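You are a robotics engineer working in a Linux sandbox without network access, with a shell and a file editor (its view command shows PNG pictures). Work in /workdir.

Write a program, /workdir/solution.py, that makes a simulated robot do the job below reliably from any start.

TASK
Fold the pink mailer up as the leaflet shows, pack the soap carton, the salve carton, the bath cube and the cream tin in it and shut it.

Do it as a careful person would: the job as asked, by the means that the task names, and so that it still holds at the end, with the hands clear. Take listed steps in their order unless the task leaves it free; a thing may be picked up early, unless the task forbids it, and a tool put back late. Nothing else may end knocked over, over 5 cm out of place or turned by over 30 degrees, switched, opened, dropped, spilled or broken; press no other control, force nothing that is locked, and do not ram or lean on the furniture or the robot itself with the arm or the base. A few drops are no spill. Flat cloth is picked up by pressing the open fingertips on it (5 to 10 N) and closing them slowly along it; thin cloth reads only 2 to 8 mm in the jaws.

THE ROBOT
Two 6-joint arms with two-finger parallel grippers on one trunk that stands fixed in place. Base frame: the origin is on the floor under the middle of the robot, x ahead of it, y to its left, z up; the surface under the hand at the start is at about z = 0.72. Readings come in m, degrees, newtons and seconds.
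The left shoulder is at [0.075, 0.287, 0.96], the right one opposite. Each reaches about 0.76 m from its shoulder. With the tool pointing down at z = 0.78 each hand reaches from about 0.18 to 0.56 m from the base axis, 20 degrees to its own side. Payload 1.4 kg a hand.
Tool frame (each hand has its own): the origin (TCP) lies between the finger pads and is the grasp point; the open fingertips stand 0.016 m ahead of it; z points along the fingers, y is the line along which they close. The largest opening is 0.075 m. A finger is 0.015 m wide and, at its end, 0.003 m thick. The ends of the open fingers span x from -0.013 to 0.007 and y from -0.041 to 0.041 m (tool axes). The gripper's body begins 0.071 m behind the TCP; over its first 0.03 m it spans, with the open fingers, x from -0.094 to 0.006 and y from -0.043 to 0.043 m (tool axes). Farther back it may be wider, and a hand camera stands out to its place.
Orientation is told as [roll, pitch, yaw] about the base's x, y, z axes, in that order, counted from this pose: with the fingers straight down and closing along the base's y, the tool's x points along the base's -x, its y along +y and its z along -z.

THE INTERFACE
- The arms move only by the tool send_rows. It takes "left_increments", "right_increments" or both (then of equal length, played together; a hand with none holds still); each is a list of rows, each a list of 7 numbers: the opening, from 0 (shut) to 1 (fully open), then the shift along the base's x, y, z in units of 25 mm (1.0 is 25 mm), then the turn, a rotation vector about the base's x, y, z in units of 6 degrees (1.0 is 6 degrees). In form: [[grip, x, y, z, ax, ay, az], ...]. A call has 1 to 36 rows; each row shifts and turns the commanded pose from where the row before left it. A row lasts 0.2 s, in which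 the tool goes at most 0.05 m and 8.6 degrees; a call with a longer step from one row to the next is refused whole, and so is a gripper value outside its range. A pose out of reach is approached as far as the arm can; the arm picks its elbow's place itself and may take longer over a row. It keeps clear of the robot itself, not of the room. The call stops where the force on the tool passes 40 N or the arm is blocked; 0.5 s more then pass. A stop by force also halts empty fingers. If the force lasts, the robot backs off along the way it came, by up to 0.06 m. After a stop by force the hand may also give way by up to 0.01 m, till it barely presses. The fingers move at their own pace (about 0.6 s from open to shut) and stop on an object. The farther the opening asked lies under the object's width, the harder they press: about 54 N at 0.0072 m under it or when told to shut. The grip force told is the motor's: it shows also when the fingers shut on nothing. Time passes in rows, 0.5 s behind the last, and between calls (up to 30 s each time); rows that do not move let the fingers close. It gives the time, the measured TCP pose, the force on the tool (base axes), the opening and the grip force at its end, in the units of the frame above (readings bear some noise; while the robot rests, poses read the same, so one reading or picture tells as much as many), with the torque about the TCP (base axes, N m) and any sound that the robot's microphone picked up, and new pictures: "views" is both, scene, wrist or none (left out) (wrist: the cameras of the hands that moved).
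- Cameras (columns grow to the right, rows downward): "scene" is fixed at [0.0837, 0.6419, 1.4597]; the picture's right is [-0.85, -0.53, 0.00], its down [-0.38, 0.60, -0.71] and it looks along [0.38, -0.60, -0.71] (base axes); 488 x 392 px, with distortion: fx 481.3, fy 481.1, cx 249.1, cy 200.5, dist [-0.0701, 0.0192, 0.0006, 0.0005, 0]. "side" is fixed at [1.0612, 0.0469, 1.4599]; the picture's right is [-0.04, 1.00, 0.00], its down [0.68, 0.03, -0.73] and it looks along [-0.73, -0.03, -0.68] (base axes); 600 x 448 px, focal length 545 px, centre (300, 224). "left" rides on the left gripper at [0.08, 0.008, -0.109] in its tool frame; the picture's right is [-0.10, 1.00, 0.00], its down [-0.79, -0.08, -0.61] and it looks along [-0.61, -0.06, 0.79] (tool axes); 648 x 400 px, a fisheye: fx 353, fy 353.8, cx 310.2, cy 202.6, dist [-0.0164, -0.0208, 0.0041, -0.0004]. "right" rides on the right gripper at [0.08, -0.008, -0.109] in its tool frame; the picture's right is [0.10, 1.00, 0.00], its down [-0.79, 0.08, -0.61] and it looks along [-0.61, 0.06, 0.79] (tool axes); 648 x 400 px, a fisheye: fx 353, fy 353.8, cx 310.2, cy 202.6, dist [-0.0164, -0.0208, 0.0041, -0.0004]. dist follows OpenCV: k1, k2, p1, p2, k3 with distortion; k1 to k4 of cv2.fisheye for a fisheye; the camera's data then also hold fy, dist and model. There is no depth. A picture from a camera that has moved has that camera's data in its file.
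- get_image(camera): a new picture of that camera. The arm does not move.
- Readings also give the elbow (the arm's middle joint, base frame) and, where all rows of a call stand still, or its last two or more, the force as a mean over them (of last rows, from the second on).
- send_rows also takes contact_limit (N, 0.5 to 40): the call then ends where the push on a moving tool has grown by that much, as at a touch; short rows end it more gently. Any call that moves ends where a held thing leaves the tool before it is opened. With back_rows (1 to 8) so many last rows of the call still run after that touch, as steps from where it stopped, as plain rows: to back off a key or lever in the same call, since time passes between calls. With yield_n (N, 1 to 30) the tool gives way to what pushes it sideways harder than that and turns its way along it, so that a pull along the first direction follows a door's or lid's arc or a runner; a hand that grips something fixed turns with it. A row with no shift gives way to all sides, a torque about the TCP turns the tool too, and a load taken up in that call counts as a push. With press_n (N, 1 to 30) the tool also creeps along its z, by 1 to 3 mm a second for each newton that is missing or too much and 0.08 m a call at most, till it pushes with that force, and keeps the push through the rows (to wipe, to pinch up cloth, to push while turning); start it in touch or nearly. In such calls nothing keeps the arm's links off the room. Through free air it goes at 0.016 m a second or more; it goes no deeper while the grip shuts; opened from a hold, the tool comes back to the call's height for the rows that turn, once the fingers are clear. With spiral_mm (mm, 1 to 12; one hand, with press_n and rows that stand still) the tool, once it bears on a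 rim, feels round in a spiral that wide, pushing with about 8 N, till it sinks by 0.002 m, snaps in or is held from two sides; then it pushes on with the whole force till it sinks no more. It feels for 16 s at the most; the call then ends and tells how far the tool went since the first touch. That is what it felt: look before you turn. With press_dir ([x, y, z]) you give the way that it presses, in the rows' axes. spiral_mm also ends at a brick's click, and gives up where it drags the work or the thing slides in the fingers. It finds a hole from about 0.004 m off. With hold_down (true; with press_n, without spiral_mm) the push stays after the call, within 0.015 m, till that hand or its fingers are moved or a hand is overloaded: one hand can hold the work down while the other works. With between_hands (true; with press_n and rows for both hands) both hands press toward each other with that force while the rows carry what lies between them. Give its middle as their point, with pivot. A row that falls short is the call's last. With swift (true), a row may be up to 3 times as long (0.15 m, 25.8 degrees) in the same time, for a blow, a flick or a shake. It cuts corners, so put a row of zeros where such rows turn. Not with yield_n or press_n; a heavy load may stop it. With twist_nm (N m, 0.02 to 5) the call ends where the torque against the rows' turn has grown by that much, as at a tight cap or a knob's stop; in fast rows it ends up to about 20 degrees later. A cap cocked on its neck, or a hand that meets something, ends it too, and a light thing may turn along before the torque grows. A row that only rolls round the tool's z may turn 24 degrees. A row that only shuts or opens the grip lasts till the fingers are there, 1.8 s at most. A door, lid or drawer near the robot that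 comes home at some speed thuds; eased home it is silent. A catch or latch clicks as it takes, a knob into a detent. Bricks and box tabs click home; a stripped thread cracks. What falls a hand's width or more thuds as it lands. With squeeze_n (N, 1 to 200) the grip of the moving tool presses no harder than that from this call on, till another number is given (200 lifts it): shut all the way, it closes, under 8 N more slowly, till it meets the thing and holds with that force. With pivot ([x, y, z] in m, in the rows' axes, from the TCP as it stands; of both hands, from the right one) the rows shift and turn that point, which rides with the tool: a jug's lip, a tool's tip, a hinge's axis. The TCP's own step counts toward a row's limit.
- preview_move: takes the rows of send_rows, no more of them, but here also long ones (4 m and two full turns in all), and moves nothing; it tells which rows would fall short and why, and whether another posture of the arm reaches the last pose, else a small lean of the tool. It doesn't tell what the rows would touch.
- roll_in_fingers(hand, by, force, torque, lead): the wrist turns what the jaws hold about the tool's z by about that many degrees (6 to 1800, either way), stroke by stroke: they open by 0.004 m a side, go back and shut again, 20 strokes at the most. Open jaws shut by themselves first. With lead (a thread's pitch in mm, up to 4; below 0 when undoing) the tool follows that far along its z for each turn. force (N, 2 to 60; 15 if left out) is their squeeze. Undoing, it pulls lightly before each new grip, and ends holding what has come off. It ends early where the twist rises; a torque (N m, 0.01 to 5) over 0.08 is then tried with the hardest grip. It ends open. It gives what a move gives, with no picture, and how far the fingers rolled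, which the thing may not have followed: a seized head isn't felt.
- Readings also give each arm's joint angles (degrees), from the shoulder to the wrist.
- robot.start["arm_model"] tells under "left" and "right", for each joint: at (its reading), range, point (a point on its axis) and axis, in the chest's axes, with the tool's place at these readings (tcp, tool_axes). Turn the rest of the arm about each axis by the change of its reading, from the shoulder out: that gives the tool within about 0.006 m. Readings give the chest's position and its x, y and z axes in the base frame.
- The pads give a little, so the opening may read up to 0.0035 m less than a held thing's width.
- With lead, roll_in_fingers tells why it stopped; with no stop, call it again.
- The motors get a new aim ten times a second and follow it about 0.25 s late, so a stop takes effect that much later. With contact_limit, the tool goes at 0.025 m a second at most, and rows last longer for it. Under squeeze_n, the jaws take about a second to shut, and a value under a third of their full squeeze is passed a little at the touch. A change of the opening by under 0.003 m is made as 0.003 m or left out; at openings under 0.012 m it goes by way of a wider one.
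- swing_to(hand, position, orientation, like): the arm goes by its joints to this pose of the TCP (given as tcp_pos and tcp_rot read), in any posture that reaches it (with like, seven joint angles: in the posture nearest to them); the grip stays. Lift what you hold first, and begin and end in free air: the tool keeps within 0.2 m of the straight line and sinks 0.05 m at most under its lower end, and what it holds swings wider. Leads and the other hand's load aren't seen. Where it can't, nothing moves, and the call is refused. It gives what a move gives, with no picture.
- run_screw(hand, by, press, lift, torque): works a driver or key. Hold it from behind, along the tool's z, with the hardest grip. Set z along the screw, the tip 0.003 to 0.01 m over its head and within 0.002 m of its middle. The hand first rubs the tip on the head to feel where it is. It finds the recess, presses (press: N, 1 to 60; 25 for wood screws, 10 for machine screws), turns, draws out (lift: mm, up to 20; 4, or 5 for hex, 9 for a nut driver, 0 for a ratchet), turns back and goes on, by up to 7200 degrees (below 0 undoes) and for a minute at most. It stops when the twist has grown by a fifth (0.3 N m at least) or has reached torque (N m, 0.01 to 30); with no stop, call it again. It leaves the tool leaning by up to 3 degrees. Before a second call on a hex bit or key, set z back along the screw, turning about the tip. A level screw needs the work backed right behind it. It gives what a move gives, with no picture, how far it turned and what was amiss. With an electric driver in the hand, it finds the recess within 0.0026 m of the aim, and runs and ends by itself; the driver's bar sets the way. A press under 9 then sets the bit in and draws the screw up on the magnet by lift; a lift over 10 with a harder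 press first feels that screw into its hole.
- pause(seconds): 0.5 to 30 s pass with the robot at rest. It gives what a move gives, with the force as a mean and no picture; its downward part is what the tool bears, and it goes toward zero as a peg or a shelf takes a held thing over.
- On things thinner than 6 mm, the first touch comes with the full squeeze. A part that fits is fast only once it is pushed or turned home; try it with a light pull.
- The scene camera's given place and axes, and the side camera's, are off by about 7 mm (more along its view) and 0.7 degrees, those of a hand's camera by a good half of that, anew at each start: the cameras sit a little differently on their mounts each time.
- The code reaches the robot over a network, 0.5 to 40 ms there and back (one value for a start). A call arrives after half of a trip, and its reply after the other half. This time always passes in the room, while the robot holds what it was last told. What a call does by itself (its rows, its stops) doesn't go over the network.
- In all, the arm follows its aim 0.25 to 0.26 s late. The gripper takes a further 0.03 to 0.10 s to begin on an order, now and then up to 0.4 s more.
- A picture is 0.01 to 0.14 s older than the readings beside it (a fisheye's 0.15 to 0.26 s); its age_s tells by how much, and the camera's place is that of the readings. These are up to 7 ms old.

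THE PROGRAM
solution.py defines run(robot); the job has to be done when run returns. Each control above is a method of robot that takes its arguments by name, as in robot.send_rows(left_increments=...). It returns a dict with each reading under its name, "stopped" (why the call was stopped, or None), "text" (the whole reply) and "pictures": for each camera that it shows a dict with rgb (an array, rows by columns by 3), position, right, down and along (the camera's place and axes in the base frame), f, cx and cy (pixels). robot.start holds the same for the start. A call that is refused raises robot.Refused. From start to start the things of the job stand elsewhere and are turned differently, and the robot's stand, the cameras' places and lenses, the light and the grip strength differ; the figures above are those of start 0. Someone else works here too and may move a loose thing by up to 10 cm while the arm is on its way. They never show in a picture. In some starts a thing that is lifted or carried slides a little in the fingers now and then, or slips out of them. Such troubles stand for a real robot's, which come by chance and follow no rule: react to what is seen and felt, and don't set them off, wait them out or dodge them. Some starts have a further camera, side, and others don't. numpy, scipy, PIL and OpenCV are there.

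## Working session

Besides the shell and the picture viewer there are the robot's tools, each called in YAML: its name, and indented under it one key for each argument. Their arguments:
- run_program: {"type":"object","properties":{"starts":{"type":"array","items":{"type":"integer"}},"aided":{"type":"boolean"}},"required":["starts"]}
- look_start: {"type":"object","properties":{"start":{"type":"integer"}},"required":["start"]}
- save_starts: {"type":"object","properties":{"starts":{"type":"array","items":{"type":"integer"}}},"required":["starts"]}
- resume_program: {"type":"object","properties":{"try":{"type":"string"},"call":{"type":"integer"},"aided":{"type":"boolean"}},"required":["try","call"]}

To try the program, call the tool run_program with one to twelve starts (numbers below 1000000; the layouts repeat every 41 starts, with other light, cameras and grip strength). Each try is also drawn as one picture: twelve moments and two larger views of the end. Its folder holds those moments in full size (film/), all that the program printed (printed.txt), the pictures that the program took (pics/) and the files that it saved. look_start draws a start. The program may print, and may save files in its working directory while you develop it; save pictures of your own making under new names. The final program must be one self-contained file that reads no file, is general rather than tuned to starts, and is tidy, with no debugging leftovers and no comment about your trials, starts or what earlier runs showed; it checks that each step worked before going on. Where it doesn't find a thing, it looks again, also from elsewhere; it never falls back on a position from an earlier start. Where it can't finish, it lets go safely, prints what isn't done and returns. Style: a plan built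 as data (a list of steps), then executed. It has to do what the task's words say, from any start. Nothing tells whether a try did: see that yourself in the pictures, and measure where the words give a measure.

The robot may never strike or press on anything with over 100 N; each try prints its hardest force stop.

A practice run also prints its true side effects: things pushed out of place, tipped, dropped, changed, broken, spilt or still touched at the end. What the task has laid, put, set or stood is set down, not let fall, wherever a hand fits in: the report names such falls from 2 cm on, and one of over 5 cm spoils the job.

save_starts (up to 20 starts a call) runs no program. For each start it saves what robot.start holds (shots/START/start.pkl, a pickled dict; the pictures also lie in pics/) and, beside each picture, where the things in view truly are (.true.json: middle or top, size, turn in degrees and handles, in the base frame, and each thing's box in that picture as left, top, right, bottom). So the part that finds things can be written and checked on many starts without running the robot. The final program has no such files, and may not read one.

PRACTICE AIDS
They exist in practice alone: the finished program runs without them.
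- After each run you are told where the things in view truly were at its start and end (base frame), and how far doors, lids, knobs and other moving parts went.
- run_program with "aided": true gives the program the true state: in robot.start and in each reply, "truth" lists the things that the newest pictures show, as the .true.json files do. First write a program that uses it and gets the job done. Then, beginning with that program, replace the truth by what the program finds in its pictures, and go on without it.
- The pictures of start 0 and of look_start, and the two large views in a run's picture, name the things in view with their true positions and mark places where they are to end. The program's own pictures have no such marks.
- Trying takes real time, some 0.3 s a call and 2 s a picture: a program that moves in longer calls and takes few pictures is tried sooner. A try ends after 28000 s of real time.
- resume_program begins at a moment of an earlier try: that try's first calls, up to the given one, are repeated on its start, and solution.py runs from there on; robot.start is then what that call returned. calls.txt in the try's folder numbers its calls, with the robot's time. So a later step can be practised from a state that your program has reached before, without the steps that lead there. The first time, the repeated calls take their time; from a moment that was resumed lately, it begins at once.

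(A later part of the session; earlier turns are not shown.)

```bash
cd /workdir/dev; cat folds.py
```

```text
from job import *

# ---------------------------------------------------------------- folding the tray


def finger(opening):
    """The end of one finger, in the hand's frame; with a negative opening, of the other."""
    return 0, opening / 2, 0


def push(force, rotation, tip):
    """Force and torque about the hand's middle for a push with one of its points."""
    return np.r_[force, np.cross(rotation @ np.asarray(tip, float), force) / 1000]


def panel(name, angles):
    return BLANK.poses(angles)[name]


def hold_down(side, x, y, rotation, force):
    side.approach(at((x, y, 28), rotation), 0)
    side.go(at((x, y, 3), rotation), load(0, 0, -force), speed=8)


def lift_off(side, x=0, z=30):
    side.go(load(), moved(side.here, x=x, z=z))


def prise_up(side, edge, y, span, roll):
    """Lifts a flat flap: one finger pins the card behind its crease while the other grips its edge and rolls it up."""
    anchor, level = (edge - span, y, CARD), math.degrees(CARD / span)

    def stand(lean, pin, toe):
        rotation = tilted(0, lean)
        return (at(anchor, rotation, finger(span)), None,
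                push(-pin * Z, rotation, finger(span)) + push(-toe * Z, rotation, finger(-span)))

    start = stand(level, 0, 0)[0]
    side.approach(moved(start, z=30), min(OPEN, span + 13), confirm=True)
    side.go(moved(start, z=8), start, stand(level, 4, 4), speed=6, wait=1)
    side.go(jaws(span), wait=3)
    side.go(stand(level, 22, 5), wait=1)
    side.go(jaws(span - 8), wait=4, squeeze_n=10)
    side.go(stand(level, 22, 2.5), stand(level, 22, 0),
            *(stand(-angle, 22, -min(2, angle / 2.5)) for angle in (0, 2, 5, *np.linspace(9, roll, 4))), wait=2)
    top, _, pin = stand(-roll, 17.6, 0)
    side.go((None, min(OPEN, span + 14), pin), (moved(top, x=4), None, ()),
            at(np.add(anchor, (4, 0, 45)), tilted(), finger(span)), squeeze_n=200)


# For each wall: the hand's slant on the ear, how far along it and at what angle it is taken, where and how the other
# hand holds the blank meanwhile, and the crank's way as (wall's angle, ear's angle, upward push).
CRANKS = {
    'back': (28, 32, 66, (60, 0, tilted(0, 25, 0), 10),
             ((15, 55, 1), (30, 48, 1), (60, 28, 0), (90, 0, -1), (110, -15, -3), (125, -24, -4), (140, -30, -5))),
    'front': (43, 24, 60, (55, -15, tilted(90, 25, -10), 8),
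              ((30, 42, 0), (60, 30, 0), (75, 15, 0), (90, -8, -1), (105, -25, -3), (120, -30, -4), (142, -36, -5))),
}


def raise_wall(side, wall):
    """Takes the wall by its ear and cranks it well past upright, so that it stands when it springs back."""
    slant, along, taken, holder, way = CRANKS[wall]
    s, ear, rest, fork = (1 if wall == 'back' else -1), wall + ' ear', side.angle(wall), 36

    def on_ear(bend, fold, slant=slant, along=along, height=41, opening=0, lag=0):
        rotation = turn(-Y * lag) @ turn(Z * s * slant) @ tilted(0, 90)
        return panel('right ' + ear, {wall: bend, 'right ' + ear: fold}) @ at(
            (95 + along, s * (54 + height), 0 if opening else CARD / 2), rotation, finger(-opening))

    def under(x, y, z):
        return panel(wall, {wall: rest}) @ at((x, s * y, z), turn(Z * s * 10) @ tilted(0, 52), finger(-fork))

    if side.angle(ear) < 10 and rest < 8:
        prise_up(side, 145, s * 76, 64, 29)
        side.expect({ear: 15})
    side.approach(under(160, 88, 14), fork, confirm=True)
    hold_down(side.other, *holder)
    side.go(under(150, 87, 5.5), under(135, 85, 5.5), speed=6)
    side.go(*(on_ear(rest, fold, slant * share, 38, 36, fork, lag) for fold, lag, share in
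              ((30, 15, 0.45), (45, 10, 0.7), (taken, 4, 1))), on_ear(rest, taken, opening=fork), speed=6)
    side.go(*((on_ear(rest, taken, opening=fork * share), fork * share) for share in (0.75, 0.5, 0.25, 0)), wait=3)
    side.expect({ear: taken})
    side.job.require(side.hand.width > 1.2, f'the {ear} is not in the fingers')
    lift_off(side.other, x=10, z=20)
    side.job.stand_back(side.other.hand)
    way = [(on_ear(bend, fold), None, (0, 0, force)) for bend, fold, force in way if bend > rest + 10]
    side.go(*way, speed=6)
    side.job.pause(6)
    side.go(*way[-2:-4:-1], (way[-4][0], None, ()), speed=8)
    side.go(jaws(24), jaws(24), drawn_back(side.here, 50), speed=10)
    side.expect({wall: 70, ear: -3})


# The way of the shut fingers behind each ear: its angle; how far along it, up it and off it they are; their lean.
SWEEPS = {
    'back': ((0, 66, 28, 20, 0, 55, -5), (0, 35, 28, 20, 0, 55, -5), (25, 33, 26, 13, 0, 50, -20),
             (50, 35, 22, 6, 0, 45, -27), (90, 41, 17, 4, 0, 32, -38), (125, 42, 16, 5, 0, 25, -42),
             (160, 42, 16, 5, 0, 10, -45)),
    'front': ((0, 66, 26, 22, -45, 32, -20), (0, 34, 26, 22, -45, 32, -20), (45, 38, 22, 6, -30, 36, -25),
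              (90, 42, 16, 4, -10, 38, -20), (125, 42, 16, 6, 0, 35, -15), (160, 42, 16, 7, 0, 28, -6)),
}


def fold_ears(side):
    """Sweeps both ears of one side far in, so that they spring back to a right angle."""
    hold_down(side.other, 140, 0, tilted(60, 20, -10), 14)
    for wall, sweep in SWEEPS.items():
        s, ear, way = (1 if wall == 'back' else -1), wall + ' ear', []
        if wall == 'front' or side.angle(ear) < 40:
            for fold, along, height, off, *lean in sweep:
                pose = panel('right ' + ear, {wall: side.angle(wall), 'right ' + ear: fold})
                way.append((at(carry(pose, (95 + along, s * (54 + height), -off)), tilted(*lean)), 0,
                            pose[:3, 2] * 0.8 * (fold > 30)))
            side.approach(way[0][0], 0, confirm=wall == 'back')
            side.go(*way[1:], speed=8, wait=1)
            side.go((way[-2][0], 0, ()), way[-3][0], moved(way[-3][0], x=25), moved(way[-3][0], x=50, z=25), speed=12)
            side.expect({ear: 82})
    lift_off(side.other)


def start_side_wall(side):
    prise_up(side, 222.3, -26, 58.5, 35)
    side.expect({'top': 2, 'inner': 14})


def on_inner(outer, top, inner, along, y=0, off=0):
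    """The inner wall's pose for these angles, and a point on its outer face."""
    pose = panel('right inner', {'right outer': outer, 'right top': top, 'right inner': inner})
    return pose, carry(pose, (163 + along, y, -off))


def clasp(side, confirm=False):
    """Takes hold of a finished side wall."""
    rotation = tilted(0, 0, -28)
    side.approach(at((95, -32, 80), rotation), 30, confirm)
    side.go(at((95, -12, 40), rotation), (at((95, -12, 39), rotation), 0), wait=3, speed=10, squeeze_n=20)
    side.go(load(0, 0, -12))


def unclasp(side):
    side.go(load(), (moved(side.here, z=1), 30), moved(side.here, y=-22, z=43), squeeze_n=200, speed=12)


def stand_up_side(side):
    """Gets a finger under the side's end and swings the side upright; it springs back about half way."""
    fork = 36

    def under(point, out, back):
        return at(point, tilted(0, out, back), finger(-fork))

    def behind(outer, bend, out, back, along=44, off=0):
        return under(on_inner(outer, bend, bend, along, 0, off)[1], out, back)

    side.approach(under((235, 0, 14), 50, -8), fork, confirm=True)
    if side.other.angle('outer') < 80:
        hold_down(side.other, 55, 0, tilted(20, 15, -24), 14)
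    side.go(under((225, 0, 5), 50, -8), under((212, 0, 5), 50, -8), speed=6)
    side.go(behind(6, 10, 50, -8), behind(25, 11, 50, -10), behind(50, 10, 45, -15), behind(75, 10, 40, -20),
            behind(90, 14, 35, -25), speed=8)
    side.go(behind(70, 10, 35, -25), behind(40, 9, 45, -15), behind(40, 9, 45, -15, 75, 10), speed=10)
    side.expect({'outer': 42, 'top': 1, 'inner': 16})


def clamped(outer, top, force=0, along=4):
    """The waypoint with the fingers on both faces of the inner wall, their ends that far from the top crease."""
    pose = panel('right top', {'right outer': outer, 'right top': top})
    grip = at((156.3 + along, -34, CARD / 2), turn(Y * 90) @ tilted(0, 0, -30))
    return pose @ grip, None, turn(-Y * outer) @ Z * force


def crease_top(side):
    """Clamps the inner crease flat and bends the stiffer top crease alone, past a right angle."""
    rest, bend = side.angle('outer'), side.angle('top') + side.angle('inner') / 2
    side.approach(clamped(rest, bend, along=76)[0], 50)
    side.go(clamped(rest, bend, along=14), speed=10)
    side.go(clamped(rest, bend), speed=4, wait=1)
    side.go(jaws(0), wait=5, squeeze_n=200)
    side.job.require(1.2 < side.hand.width < 4.5, 'the side is not in the fingers')
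    side.go(clamped(40, 45, -2.5), clamped(18, 85, -4), clamped(4, 111, -4.5), speed=6)
    side.job.pause(4)
    side.go(clamped(20, 88, -1), clamped(48, 58, 1.5), speed=6)
    side.go((clamped(38, 60)[0], 30, ()), clamped(30, 62, along=76), speed=8)
    side.expect({'outer': 24, 'top': 55, 'inner': 12})


FLANK, SLOPE = (-22, 0, -18), tilted(-90, 44, 0)


def bear_on_ears(side):
    """Holds the mailer down with the flanks of the open fingers on this side's ears, as far from the root of either."""
    back, front = (56 * math.cos(math.radians(side.angle(wall))) for wall in ('back', 'front'))
    y = 1 + (back - front) / 2
    side.approach(at((99, y, 78), SLOPE, FLANK), 74, confirm=True)
    side.go(at((99, y, 60), SLOPE, FLANK), (None, None, push(-13 * Z, SLOPE, FLANK)), speed=6, wait=1)


def gather(side, opening, wait=1):
    """Leads the ears with the fingers that bear on them: the nearer these are, the farther in lean front and back wall."""
    side.go((at((97, 0, 46 + opening / 5), SLOPE, FLANK), opening), speed=1, wait=wait)
    side.expect({'front': 89, 'back': 90})


def tuck_ears(side):
    """Pushes both ears in, so that they do not stand over the flat side."""
    rotation = tilted(-90, 35, 0)
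    side.approach(at((135, 0, 38), rotation), 44)
    side.go(at((84, 0, 34), rotation), speed=8, wait=1)
    side.go(at((135, 0, 42), rotation), speed=14)
    side.expect({'front ear': 88, 'back ear': 88})


PALM = (6, 0, -80)


def raked(out):
    """A hand that leans far along a side wall, and by that much out over it."""
    return turn(Y * out) @ tilted(0, 0, -47)


def astride(x, z, out=0):
    """The hand's pose across a side wall."""
    return at((x, 26, z), raked(out))


def on_wall(outer, top, inner, along, out, force, off=0):
    """The waypoint with one fingertip on the inner wall and the other behind the outer wall, at these angles."""
    point, across = on_inner(outer, top, inner, along, 26, off)[1], turn(Y * out) @ X
    face = panel('right outer', {'right outer': outer})
    opening = min(44, (point - face[:3, 3]) @ face[:3, 2] / max(0.1, -across @ face[:3, 2]))
    return at(point, raked(out), finger(opening)), opening, force


def push_up_side(side):
    """Pushes the outer wall upright from behind; it springs back about half way."""
    def behind(outer, off=3, along=47):
        return at(carry(panel('right outer', {'right outer': outer}), (98.3 + along, -10, -off)),
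                  tilted(0, 60 - outer / 3, -20))

    rest = max(15, side.angle('outer'))
    side.approach(behind(rest, 7, 85), 0)
    side.go(behind(rest, 6), *((behind(outer), 0, turn(-Y * outer) @ Z * 2) for outer in (rest + 15, 70, 94)), speed=6, wait=3)
    side.go((behind(70), 0, ()), behind(40, 6), behind(40, 6, 85), speed=10)
    side.expect({'outer': 50})


def lean_in(side):
    """Brings the side nearly upright, so that it has passed the lid's wing."""
    rest, top, inner = map(side.angle, ('outer', 'top', 'inner'))
    side.approach(*on_wall(rest, top, inner, 18, 42, (), off=16)[:2])
    side.go(on_wall(rest + 2, top + 2, inner, 18, 42, ()), on_wall(76, top + 12, inner + 4, 22, 40, (-1.5, 0, -1)), speed=5)


def roll_in(side, gathering):
    """Leads the inner wall over the ears and down between the front and the back wall, which get more room if it sticks."""
    leaning, level = side.here, on_wall(89, 82, 25, 24, 30, (-1, 0, -3))
    for opening in (34, 39, 45):
        if gathering:
            gather(side.other, opening, wait=2)
        side.go(level, speed=4, wait=1)
        if side.actual[2, 3] < level[0][2, 3] + 5.5:
            break
        side.go((leaning, None, (-1.5, 0, 0)), speed=4)
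    side.go(on_wall(89, 90, 42, 30, 12, (-1.5, 0, -2.5)), speed=4)
    side.job.require(side.actual[2, 3] < 49, 'the inner wall does not go down')
    side.expect({'top': 60, 'inner': 35})


def squeeze(side):
    """Slides down on both faces of the double wall and squeezes it shut."""
    side.go((astride(83, 27, 2), 36, (-1.5, 0, -2)), (astride(84, 16, -4), 34), speed=4, wait=1)
    side.go((astride(90, 16, -4), 22, (-1.5, 0, -1)), (astride(95, 16, 5), 0, (-1, 0, 0)), wait=4, speed=2, squeeze_n=200)
    for _ in range(3):
        if side.hand.width > 11.5:
            side.go(*(astride(95, 16, out) for out in (10, -4, 10, 3)), wait=1, speed=3)
    side.job.require(6 < side.hand.width < 11.5, 'the side wall does not close')


def press_tabs(side, clicks, gathering):
    """Bears on the fold with the palm till the tabs click; the fingers, gripping askew, keep them over their slots."""
    def bearing(z, down, opening):
        return astride(middle, z, -7), opening, push(-down * Z, raked(-7), PALM)

    for grip, opening in ((8, 16), (11, 12), (14, 12)):
        middle = side.actual[0, 3] - 2
        side.go(bearing(17, 3, 17), wait=1, speed=4)
        side.go(bearing(16, 4, 0), wait=5, squeeze_n=grip)
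        side.go(bearing(12, 10, 0), bearing(11, 22, 0), speed=2, wait=3)
        if gathering and side.job.body.clicks < clicks + 2:
            gather(side.other, opening, wait=2)
        side.go(bearing(11, 22, 17), wait=3, squeeze_n=200)
        if side.job.body.clicks >= clicks + 2:
            break
        side.go(bearing(17, 2, 17), (astride(middle + 2, 16), 0, ()), speed=4, wait=3)
    side.job.require(side.job.body.clicks > clicks, 'the tabs do not click')
    side.expect({'outer': 90, 'top': 90, 'inner': 90})
    side.go(bearing(11, 2, 18), (astride(middle + 2, 16), 26, ()), speed=3)
    side.go(moved(astride(middle + 2, 80), y=-25), speed=10)


def fold_side(side):
    """Makes one double side wall, while the other hand keeps the tray square and in its place."""
    job, other, second = side.job, side.other, side.other.angle('outer') > 80
    if side.angle('outer') < 20 and side.angle('top') + side.angle('inner') < 8:
        start_side_wall(side)
    if side.angle('top') > 30:
        job.survey({side.crease('outer'): 90, side.crease('inner'): 110})
    if second:
        clasp(other, confirm=True)
    if side.angle('top') < 30:
        if second:
            tuck_ears(side)
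        stand_up_side(side)
        job.look([side.hand], {side.crease('outer'): 55})
        job.require(side.angle('outer') > 22, 'the side has not come up')
        crease_top(side)
        push_up_side(side)
        if not second:
            lift_off(other, z=70)
    elif side.angle('outer') < 44:
        push_up_side(side)
    clicks = job.body.clicks
    if not second:
        bear_on_ears(other)
    if side.angle('outer') > 75:
        side.approach(moved(astride(88, 80), y=-25), 36)
    else:
        lean_in(side)
        if not second:
            gather(other, 27)
        roll_in(side, not second)
    if not second:
        gather(other, 22)
    squeeze(side)
    press_tabs(side, clicks, not second)
    if second:
        unclasp(other)
        side.expect({'front': 89.5, 'back': 90})
    else:
        lift_off(other, x=10, z=35)


# ---------------------------------------------------------------- shutting the lid
# With the back wall upright, the lid's frame is the mailer's, turned about the lid's crease.


def lid_at(angle):
    return about((0, 54, 59.05), X * angle)


def on_wing(lid, x, y, z=108, out=72, opening=0):
    """The hand's pose across the lid's edge; the lower the lid is, the nearer to its end, to pass over the side wall."""
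    return lid_at(lid) @ at((x, y, z + np.interp(lid, (20, 50), (0, 23))), tilted(90, out, 0), finger(opening))


def hold_lid(side):
    """Pinches the lid across its flat wing."""
    lid = side.angle('lid')
    side.approach(on_wing(lid, 155, 54, 112, 68), 34, confirm=True)
    side.go(on_wing(lid, 66, 54, 94, 68), speed=10)
    side.go((on_wing(lid, 65, 54, 94, 68), 0), wait=4, squeeze_n=40)
    side.job.require(side.hand.width > 1.2, 'the lid is not in the fingers')


def fold_wing(side):
    """Sweeps the wing round with one finger and pinches it flat on the lid; the hand keeps holding both."""
    lid, opening = side.angle('lid'), 42
    swing = [(38, 18)] + [(39 * math.cos(a) + 4 * math.sin(a), 4 * math.cos(a) - 39 * math.sin(a))
                          for a in np.radians([15, 35, 60, 85, 105, 122])]
    way = [on_wing(lid, 87 + x, 54 + y, 112, opening=opening) for x, y in swing]
    side.approach(moved(way[0], x=22), opening)
    side.go(way[0])
    side.track(way[1:])
    side.go((on_wing(lid, 66, 51), 0, ()), speed=3, wait=4, squeeze_n=40)
    side.expect({'wing': 172})
    side.job.require(side.hand.width > 3.5, 'the wing is not folded')


def release_wing(side, lid):
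    side.go((on_wing(lid, 72, 44), 28, ()), (on_wing(lid, 88, 42), 36), on_wing(lid, 130, 42),
            speed=5, squeeze_n=200)
    side.expect({'wing': 100})


def on_tuck(lid, tuck, along, back, opening, force=0, off=0):
    """The waypoint with the front finger on the tuck, that far from its crease."""
    pose = panel('tuck', {'back': 90, 'lid': lid, 'tuck': tuck})
    return at(carry(pose, (25, 216.2 + along, -off)), tilted(90, 0, -back), finger(opening)), opening, pose[:3, 2] * force


def wedge(lid, back, push, across=0, tuck=120, along=29):
    """The waypoint with the tuck's crease between the fingers, which push toward the lid's crease and across that."""
    front, rear = math.radians(180 - tuck - lid + back), math.radians(lid - back)
    opening = along * math.cos(front) * (math.tan(rear) + math.tan(front)) + 3
    return *on_tuck(lid, tuck, along, back, opening)[:2], lid_at(lid + 8)[:3, :3] @ (0, -across, -push)


def on_lid(lid, back, off, opening=72):
    """Pose and opening with the rear finger on the lid, that far from its end."""
    return at(carry(lid_at(lid), (25, 55.35, 163.5 - off)), tilted(90, 0, -back), finger(-opening)), opening


def fold_tuck(side, lid):
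    """Sweeps the tuck down onto the wings, harder where it does not yield. Tells whether it sits between the fingers."""
    def behind(tuck, force, off=2, along=43):
        return on_tuck(lid + 2, tuck, along - tuck / 14, lid + 2 - tuck / 18, opening, force, off)

    reached, force, opening = side.angle('tuck'), 3, 52
    side.approach(behind(reached - 8, 0, 20, 66)[0], opening)
    side.go(behind(reached - 8, 0, 20), behind(reached, 1), speed=10)
    side.other.go(load(0, 2.5, -3))
    while reached < 96 and force < 13:
        side.go(behind(min(reached + 25, 112), force), speed=7)
        _, y, z = carry(inverse(lid_at(lid + 2)) @ side.actual, finger(opening))
        before, reached = reached, math.degrees(math.atan2(54 - y, z - 163.5))
        force += 1.5 * (reached < before + 11)
    side.other.go(load())
    for force in (8, 10, 12):
        side.go(wedge(lid, lid - 4, force, 1.5), speed=4, wait=2)
        short = (inverse(side.here) @ side.actual)[2, 3]
        if short > -1.5:
            break
    side.go(wedge(lid, lid - 4, 5.5, 1))
    return abs(short) < 7.5


def fold_wings(side):
    """Folds both wings in; the other hand goes on holding the lid and its wing."""
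    job, other, rest = side.job, side.other, side.angle('lid')
    first = other.angle('wing') < 30
    if first:
        hold_lid(other)
        fold_wing(side)
        grip = other.here
        other.go((grip, 34, ()), drawn_back(grip, 25), moved(drawn_back(grip, 25), x=70, z=15),
                 speed=10, wait=1, squeeze_n=200)
        job.look([other.hand])
    fold_wing(other)
    if first:
        release_wing(side, rest)
    other.go(on_wing(max(17, rest), 66, 51), speed=5, wait=1)
    side.expect({'lid': max(15, rest)})


BACKSTOP = tilted(0, 54, 5)


def lead_tuck_in(side):
    """Folds the tuck and leads it in behind the front wall, while the other hand backs the tray."""
    job, other = side.job, side.other
    for tries in range(1, 4):
        job.look([side.hand], {'lid': 60, 'tuck': 90} if tries > 1 else {'lid': 60})
        rest = side.angle('lid')
        if fold_tuck(side, rest):
            break
        side.go((side.here, 60, ()), drawn_back(side.here, 85), speed=8)
        side.approach(on_wing(rest, 190, 54, 112), 42)
        job.require(tries < 3, 'the tuck does not fold')
    side.expect({'tuck': 116})
    release_wing(other, rest)
    other.go(moved(other.here, x=50, z=20))
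    other.approach(at((45, 78, 48), BACKSTOP), 0)
    other.go(at((-2, 70, 40), BACKSTOP), at((-4, 61, 40), BACKSTOP), speed=6)
    side.expect({'lid': 45, 'tuck': 60})
    for lid, back in ((28, 17), (45, 25), (58, 30), (64, 33), (70, 36)):
        if lid == 45:
            other.go(load(0, -2, 0))
        if lid > rest:
            side.go(wedge(lid, back, 6.5, 1.5), speed=5)
    other.go(load())
    side.go((*on_lid(72, 25, 26, 50), (0, 0, -3)), (*on_lid(76, 15, 24), (0, 0, -4)), speed=4, wait=1)


def shut_lid(side):
    """Folds the wings and the tuck in, unless they are in, and presses the lid down."""
    job, other, ajar = side.job, side.other, side.angle('lid') > 68
    if ajar:
        side.approach(*on_lid(side.angle('lid') - 18, 12, 24))
    else:
        fold_wings(side)
        lead_tuck_in(side)
    for lid, force in ((84, 5), (90, 12)):
        side.go((*on_lid(lid, 11, 24), (0, 0, -force)), speed=4, wait=1)
    job.pause(25 if ajar else 8)
    side.go(load(), on_lid(60, 10, 24)[0], speed=4)
    side.go(moved(side.here, z=45), speed=12)
    if not ajar:
        other.go(at((10, 72, 42), BACKSTOP), at((45, 78, 48), BACKSTOP), speed=8)
    side.expect({'lid': 90, 'tuck': 88})
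    job.look([side.hand], {'lid': 100})
    if side.angle('lid') < 68:
        side.expect({'tuck': 50})
        job.look([side.hand], {'lid': 100, 'tuck': 100})
```

```bash
cd /workdir/dev; cat plan.py
```

```text
from folds import *

# ---------------------------------------------------------------- the goods
# For each: its place in the mailer, how far before its middle it is taken and the hand's lean.

Packing = collections.namedtuple('Packing', 'x y ahead lean')
PACKING = {
    'soap carton': Packing(-43, 4, 4, 28),
    'salve carton': Packing(-1, 4, 4, 28),
    'bath cube': Packing(39, 23, 5, 37),
    'cream tin': Packing(42, -20, -2, 22),
}
UNDER_THE_LID = block((-170, 170), (54, 140), (0, 0))


def grasp(name):
    """The hand's pose in the frame of an item that lies as it will in the mailer."""
    return at((0, -PACKING[name].ahead, 8.5), tilted(0, 0, -PACKING[name].lean))


def in_tray(job, item):
    return np.all(np.abs(carry(inverse(job.mailer.pose), item.pose[:3, 3])[:2]) < (95, 54))


def best_grasp(job, hand, item):
    """The slack and the pose of the best way for this hand to take the item."""
    things, options = cKDTree(job.obstacles(but=item.name)), []
    for angle in range(90, 450, item.form.period):
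        pose = item.pose @ on_table(0, 0, angle, CARD * in_tray(job, item)) @ grasp(item.name)
        slack = min(hand.margin(pose), hand.margin(moved(pose, z=45)), 30)
        if slack > 0:
            shape = hand.shape(pose, item.form.width + 16)
            slack = min(slack, trunk_gap(shape) / 1.5, 3 * (things.query(shape[:, :3])[0] - shape[:, 3]).min())
        options.append((slack, pose))
    return max(options, key=lambda option: option[0])


def pick_up(job, hand, name):
    """Goes over the item, looks again where it is and takes it."""
    for _ in range(4):
        before = job.items[name]
        width, over = before.form.width, 75 if in_tray(job, before) else 25 + before.form.thickness
        job.travel(hand, moved(best_grasp(job, hand, before)[1], z=over), width + 16, wait=1)
        views = job.views([hand])
        found = (job.find_item(name, views if over == 75 else views[:1], near(before.pose[:3, 3], 20))
                 or job.find_item(name, views, near(before.pose[:3, 3], 140)))
        if not found:
            job.seek_items([name])
            continue
        job.items[name] = found
        slack, pose = best_grasp(job, hand, found)
        if found.form is before.form and offset(hand.goal, moved(pose, z=over), 30) < 14:
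            job.require(slack > 1, f'the {name} cannot be taken where it lies')
            job.move({hand: [moved(pose, z=over - 12), moved(pose, z=found.form.thickness)]}, speed=8, wait=1)
            hand.take_up_lag()
            job.move({hand: [pose]}, speed=7, wait=1)
            job.move({hand: [(moved(pose, z=-0.2), 0)]}, wait=5, squeeze_n=9)
            job.require(abs(hand.width - width + 1) < 4.5, f'the {name} is not in the fingers')
            return
    raise Trouble(f'the {name} is not where it was seen')


def way_is_clear(job, name, begin, end):
    """Whether the item passes the others on the straight way between two places."""
    line = np.linspace(begin[:2], end[:2], 20)
    return all(cdist(line, [item.pose[:2, 3]]).min() > item.form.radius + job.items[name].form.radius + 8
               for other, item in job.items.items() if other != name and not in_tray(job, item))


def carry_high(job, hand, name, pose):
    def raised(base):
        options = [moved(base, z=max(0, height - base[2, 3])) for height in (80, 66, 53)]
        return next((option for option in options if hand.reaches(option, 0, 1)), options[-1])

    job.move({hand: [raised(hand.goal)]}, speed=10)
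    job.travel(hand, raised(pose), 0, speed=25, but=name, held=hand.width)


def carry_low(job, hand, name, pose):
    """Carries the item to over a pose on the table: just clear of the table, or of the items that are in the way."""
    begin, card = hand.goal, job.mailer.points
    height = 12 if way_is_clear(job, name, begin[:3, 3], pose[:3, 3]) else 36
    way = [moved(blend(begin, pose, part), z=height) for part in np.linspace(0, 1, 25)[1:]]
    standing = lifted(np.r_[card[card[:, 2] > 8], [-1000 * Z]], 0)
    if all(hand.reaches(step, 0, 2) and gap(hand.shape(step, hand.width), standing) > 5 for step in way):
        job.move({hand: [moved(begin, z=height), moved(pose, z=height)]}, speed=12)
    else:
        carry_high(job, hand, name, pose)


def put_down(job, hand, name, pose):
    job.move({hand: [(moved(pose, z=6), None, None), (pose, None, np.r_[-Z, 0, 0, 0])]}, speed=6, wait=1)
    job.require(hand.holds, f'the {name} has slipped out')
    job.move({hand: [(moved(pose, z=0.2), job.items[name].form.width + 4, np.zeros(6))]}, wait=2, squeeze_n=200)
    job.move({hand: [(moved(pose, z=job.items[name].form.thickness + 5), None, None)]}, speed=10)


@contextlib.contextmanager
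def holding(job, hand, name):
    """Takes the item. If what is done with it goes wrong, puts it back, or looks where it has fallen."""
    try:
        pick_up(job, hand, name)
        source, hand.burden = hand.goal, job.items[name].form
        yield
    except Trouble:
        if not hand.opening and hand.burden and hand.holds:
            carry_high(job, hand, name, source)
            put_down(job, hand, name, source)
        elif not hand.opening:
            job.fallen.add(name)
        hand.burden = None
        job.let_go(hand.name)
        job.seek_items(list(job.items))
        raise
    finally:
        hand.burden = None


def in_the_way(job, points):
    spots = cKDTree(points)
    return [name for name, item in job.items.items()
            if spots.query(item.pose[:2, 3])[0] < item.form.radius + 12 and not in_tray(job, item)]


def hand_for(job, name):
    return job.body.left if job.items[name].pose[1, 3] > job.mailer.pose[1, 3] else job.body.right


def free_places(job, name, points):
    """The item as it might lie clear of these points and of all room that the job needs, the nearest first."""
    item, taken = job.items[name], cKDTree(np.r_[points, job.keep_free])
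    here, radius = item.pose[:2, 3], item.form.radius
    others = [other.pose[:2, 3] for other in (job.mailer, *job.items.values()) if other is not item]
    spots = GROUND[::3, ::3][job.on_mat(radius)[::3, ::3]]
    spots = spots[(taken.query(spots)[0] > radius + 22) & (cdist(spots, others).min(1) > 90)]
    spots = sorted(spots, key=lambda spot: np.linalg.norm(spot - here) + 60 * (not way_is_clear(job, name, here, spot)))
    return (item.changed(on_table(*spot, yaw_of(item.pose) + by)) for spot in spots[:300] for by in (0, 30, -30, 60, -60))


def set_aside(job, name, points):
    """Moves an item to the nearest spot where it will not be in the way and can be taken again."""
    hand = hand_for(job, name)
    with holding(job, hand, name):
        held = inverse(job.items[name].pose) @ hand.goal
        goal = next((goal for goal in free_places(job, name, points)
                     if all(hand.reaches(moved(goal.pose @ held, z=z), 0, 6) for z in (0, 50))
                     and best_grasp(job, hand, goal)[0] > 10), None)
        job.require(goal, f'there is no room to set the {name} aside')
        end = goal.pose @ held
        carry_low(job, hand, name, end)
        put_down(job, hand, name, end)
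    job.items[name] = goal
    job.move({hand: [moved(end, z=25 + goal.form.thickness)]})


def make_room(job, points, least=-math.inf):
    """Sets aside what lies among these points and can be taken with that much slack, beginning with the easiest."""
    def slack(name):
        return best_grasp(job, hand_for(job, name), job.items[name])[0]

    for name in sorted(in_the_way(job, points), key=slack, reverse=True):
        if slack(name) > least:
            set_aside(job, name, points)


def lies_well(job, item):
    """Whether the item lies in the tray and leaves room for the wings and the tuck."""
    x, y, _ = carry(inverse(job.mailer.pose), item.points).T
    return np.abs(x).max() < 84 and -46 < y.min() and y.max() < 57


def pack(side, name):
    """Takes an item from the table, sets it down at its place in the mailer and looks whether it is there."""
    job, hand, packing = side.job, side.hand, PACKING[name]
    place = on_table(packing.x, packing.y, 0, CARD) @ grasp(name)
    above = moved(place, y=-12 * (packing.y > 0), z=70)
    beside = moved(above, x=hand.side * 175 - packing.x)
    if job.rehearsing:
        job.move({hand: [(job.mailer.pose @ pose, 44, None) for pose in (above, place)]})
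        job.room = np.r_[job.room, UNDER_THE_LID]
        return
    if name not in job.items:
        return
    job.stand_back(side.other.hand)
    inside = in_tray(job, job.items[name])
    if not inside or not lies_well(job, job.items[name]) and best_grasp(job, hand, job.items[name])[0] > 3:
        with holding(job, hand, name):
            if inside:
                job.move({hand: [moved(hand.goal, z=70)]}, speed=8)
            else:
                carry_low(job, hand, name, job.mailer.pose @ moved(beside, z=-70 - CARD))
                job.move({hand: [job.mailer.pose @ beside]}, speed=12, wait=1)
                job.look([hand])
            job.move({hand: [job.mailer.pose @ pose for pose in (above, moved(place, z=52), moved(place, z=30))]},
                     speed=10, wait=1)
            hand.take_up_lag()
            put_down(job, hand, name, job.mailer.pose @ place)
        job.items[name] = job.items[name].changed(job.mailer.pose @ on_table(packing.x, packing.y, 90))
        job.move({hand: [job.mailer.pose @ above]}, speed=12)
    views = [job.view_tray(hand, carry(inverse(job.mailer.pose), job.items[name].pose[:3, 3])[0]), *job.views([])]
    if agreement(job.items[name], views)[0] < 250:
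        job.seek_items([name])
        job.require(in_tray(job, job.items[name]), f'the {name} is not in the mailer')
    item = job.items.pop(name)
    job.packed.append(item.changed(inverse(job.mailer.pose) @ item.pose))


# ---------------------------------------------------------------- placing the mailer


def handles(side, poses):
    """Poses, best first, in which the hand can lead the mailer through these poses of its own."""
    job, hand = side.job, side.hand
    if side.angle('outer') > 70:
        return [at((95, -12, 39), tilted(0, 0, -28))]
    spots = [(65, 0), (65, 30)]
    spots += [(135, 0), (135, -25), (135, 25)] if side.angle('outer') < 8 else []
    spots += [(65, 150), (110, 170)] if side.angle('back') < 8 else []
    card, options = cKDTree(job.mailer.points), []
    balls = hand_shape(0, hand.side)
    far = np.linalg.norm(balls[:, :3], axis=1)
    for (x, y), yaw, out, back in itertools.product(spots, (-90, -60, -30, 0, 30, 60, 90), (0, 18), (0, -15, -30)):
        local = at((x, y, 3), tilted(yaw, out, back))
        along = [pose @ inverse(job.mailer.pose) @ side.world(local) for pose in poses]
        slack = min(20, *map(hand.margin, along), *(pose[0, 3] - job.near + 32 for pose in along))
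        if slack > 3:
            clear = (card.query(carry(along[0], balls[:, :3]))[0] - 1.5 - balls[:, 3]) / np.clip(far / 80, 0.25, 1)
            slack = min(slack, clear[far > 14].min(), *(trunk_gap(hand.shape(pose, 0)) - 10 for pose in along))
        if slack > 3:
            options.append((slack + x / 15 - abs(y) / 50, local))
    return [local for _, local in sorted(options, key=lambda option: -option[0])]


def lead(job, goal):
    """Moves the hands that bear on the mailer as if they took it along to the goal, with the pull that this needs."""
    paths, begin = {}, job.mailer.pose
    for hand in job.body.hands.values():
        way = [blend(begin, goal, part) @ inverse(begin) @ hand.goal for part in np.linspace(0, 1, 7)]
        pulls = [np.r_[(b - a)[:2, 3] * 2.6 / max(0.7, np.linalg.norm((b - a)[:2, 3])), -7, 0, 0, 0] for a, b in zip(way, way[1:])]
        paths[hand] = [(None, None, pulls[0])] + [(pose, None, pull) for pose, pull in zip(way[1:], pulls)]
    job.move(paths, speed=9, wait=1)
    job.mailer = job.mailer.changed(blend(begin, goal, 0.9))


def drag(job, stance):
    """Leads the mailer with both hands to the stance, or as far toward it as they can."""
    sides, begin = [Side(job, name) for name in HANDS], job.mailer.pose

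    def apart(pair):
        return all(gap(*(side.hand.shape(pose @ inverse(begin) @ side.world(local), 0)
                         for side, local in zip(sides, pair))) > 20 for pose in poses)

    for share in (1, 0.6, 0.3):
        goal = blend(begin, stance, share)
        poses = [blend(begin, goal, part) for part in (0, 0.55, 1.1)]
        pair = next(filter(apart, itertools.product(*(handles(side, poses)[:12] for side in sides))), None)
        if pair:
            break
    job.require(pair, 'the mailer cannot be moved to where it is needed')
    for side, local in zip(sides, pair):
        if side.angle('outer') > 70:
            clasp(side)
        else:
            side.approach(moved(local, z=28), 0, confirm=side is sides[1])
    down = np.r_[-7 * Z, 0, 0, 0]
    job.move({side.hand: [side.world(local), (None, None, down)] for side, local in zip(sides, pair)}, speed=9)
    with contextlib.suppress(Trouble):
        for _ in range(4):
            lead(job, goal)
            job.look([side.hand for side in sides])
            if offset(job.mailer.pose, goal) < 5:
                break
    job.move({side.hand: [(moved(side.hand.goal, *(side.hand.pose - side.hand.goal)[:2, 3]), None, down)] for side in sides})
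    for side in sides:
        (unclasp if side.angle('outer') > 70 else lift_off)(side)


def swept(mailer, stance):
    flat = carry(inverse(mailer.pose), mailer.points[mailer.points[:, 2] < 40])
    return np.concatenate([carry(blend(mailer.pose, stance, part), thinned(flat))[:, :2] for part in np.linspace(0, 1, 9)])


def rehearse(job, steps):
    rehearsal = Rehearsal(job)
    for step in steps:
        step.action(Side(rehearsal, step.side), *step.arguments)
    return rehearsal


def choose_stance(job, rehearsal):
    """The worth and the pose of the best place for the mailer: easy to reach, near, and with few items in the way."""
    best, here = (-99, None), job.mailer.pose
    for spread in ((120, 140, 48), (20, 24, 6), (8, 8, 2)):
        middle = best[1] or (390, 0, -90)
        for place in itertools.product(*(np.linspace(m - s, m + s, 9 if best[1] is None else 5) for m, s in zip(middle, spread))):
            cost = np.linalg.norm(place[:2] - here[:2, 3]) / 120 + abs(wrap(place[2] - yaw_of(here))) / 30
            worth = min(12, rehearsal.slack(on_table(*place), max(-12, best[0] + cost))) - cost
            if worth > best[0]:
                best = max(best, (worth - 0.8 * len(in_the_way(job, rehearsal.footprint(on_table(*place)))), place))
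    return best[0], on_table(*best[1])


def take_stance(job, rehearsal, stance, wanted):
    """Moves the mailer to the stance unless what was rehearsed can be done where it is, and clears the room for that."""
    wanted = min(wanted, rehearsal.slack(stance) - 2)
    for less in (0, 1, 2, 3):
        if rehearsal.slack(job.mailer.pose) >= max(1.5, wanted - less) or job.mailer.angles['lid'] > 25:
            break
        make_room(job, swept(job.mailer, stance))
        make_room(job, rehearsal.footprint(stance), least=8)
        drag(job, stance)
        job.survey()
    job.require(rehearsal.slack(job.mailer.pose) > 1, 'the mailer does not lie where the hands can work on it')
    make_room(job, rehearsal.footprint(job.mailer.pose))


# ---------------------------------------------------------------- the plan

Step = collections.namedtuple('Step', 'title side action arguments bends')
Stage = collections.namedtuple('Stage', 'stance steps')
ATTEMPTS = 4


def stage_options(job):
    """The stages of the job in their order, each as the ways to do it; a way is a list of steps."""
    def wall(name):
        return [[Step(f'raise the {name} wall', side, raise_wall, (name,),
                      {name: (52, 110), f'{side} {name} ear': (-60, 130), f'{side} wing': (-90, 180)})] for side in HANDS]

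    tray = [Step(f'fold the {side} ears in', side, fold_ears, (),
                 {f'{side} back ear': (40, 180), f'{side} front ear': (40, 180)}) for side in HANDS]
    tray += [Step(f'lift the end of the {side} side', side, start_side_wall, (), {f'{side} inner': (6, 60)}) for side in HANDS]
    tray += [Step(f'fold the {side} side wall', side, fold_side, (),
                  {f'{side} outer': (78, 110)}) for side in HANDS[::-1]]
    goods = [Step(f'pack the {name}', hand_for(job, name).name, pack, (name,), {}) for name in GOODS]
    lid = [Step('shut the lid', 'right', shut_lid, (),
                {'lid': (86, 100), 'tuck': (-90, 130), 'left wing': (-90, 130), 'right wing': (-90, 130)})]
    return [wall('back'), wall('front'), [tray + goods + lid]]


def make_plan(job):
    """Chooses for each stage the way to do it and the mailer's place."""
    plan, state = [], Rehearsal(job)
    for ways in stage_options(job):
        rehearsals = [rehearse(state, steps) for steps in ways]
        (_, stance), steps, rehearsal = max(zip((choose_stance(state, each) for each in rehearsals), ways, rehearsals),
                                            key=lambda option: option[0][0])
        job.keep_free = np.r_[job.keep_free, swept(state.mailer, stance), rehearsal.footprint(stance)]
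        state.mailer = rehearsal.mailer.changed(stance)
        plan.append(Stage(stance, steps))
    return plan


def carry_out(job, stage, step):
    """Does a step and looks whether it worked, again and again if need be."""
    for _ in range(ATTEMPTS):
        try:
            first = step is stage.steps[0]
            take_stance(job, rehearse(job, stage.steps if first else [step]), stage.stance, 7 if first else 3)
            step.action(Side(job, step.side), *step.arguments)
            job.survey({crease: high for crease, (_, high) in step.bends.items()})
            for crease, (low, high) in step.bends.items():
                job.require(low <= job.mailer.angles[crease] <= high,
                            f'the {crease} is at {job.mailer.angles[crease]:.0f} degrees')
            return
        except (Trouble, job.robot.Refused) as trouble:
            print(f'{step.title}: {trouble}')
            job.let_go(step.side)
            with contextlib.suppress(Trouble):
                job.survey({crease: high for crease, (_, high) in step.bends.items()})
    raise Trouble(f'could not {step.title}')


def prepare(job):
    """Finds the things and makes the plan, as a list of (stage, step)."""
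    for _ in range(ATTEMPTS):
        try:
            job.get_bearings()
            return [(stage, step) for stage in make_plan(job) for step in stage.steps]
        except (Trouble, job.robot.Refused) as trouble:
            print(f'look round: {trouble}')
            job.let_go()
    raise Trouble('could not find the mailer and the goods')


def run(robot):
    job, left = Job(robot), None
    try:
        left = prepare(job)
        while left:
            carry_out(job, *left[0])
            left.pop(0)
    except Exception as trouble:
        job.let_go()
        print(f'Stopped: {trouble}. Not done: {", ".join(step.title for _, step in left) if left else "anything"}.')
```

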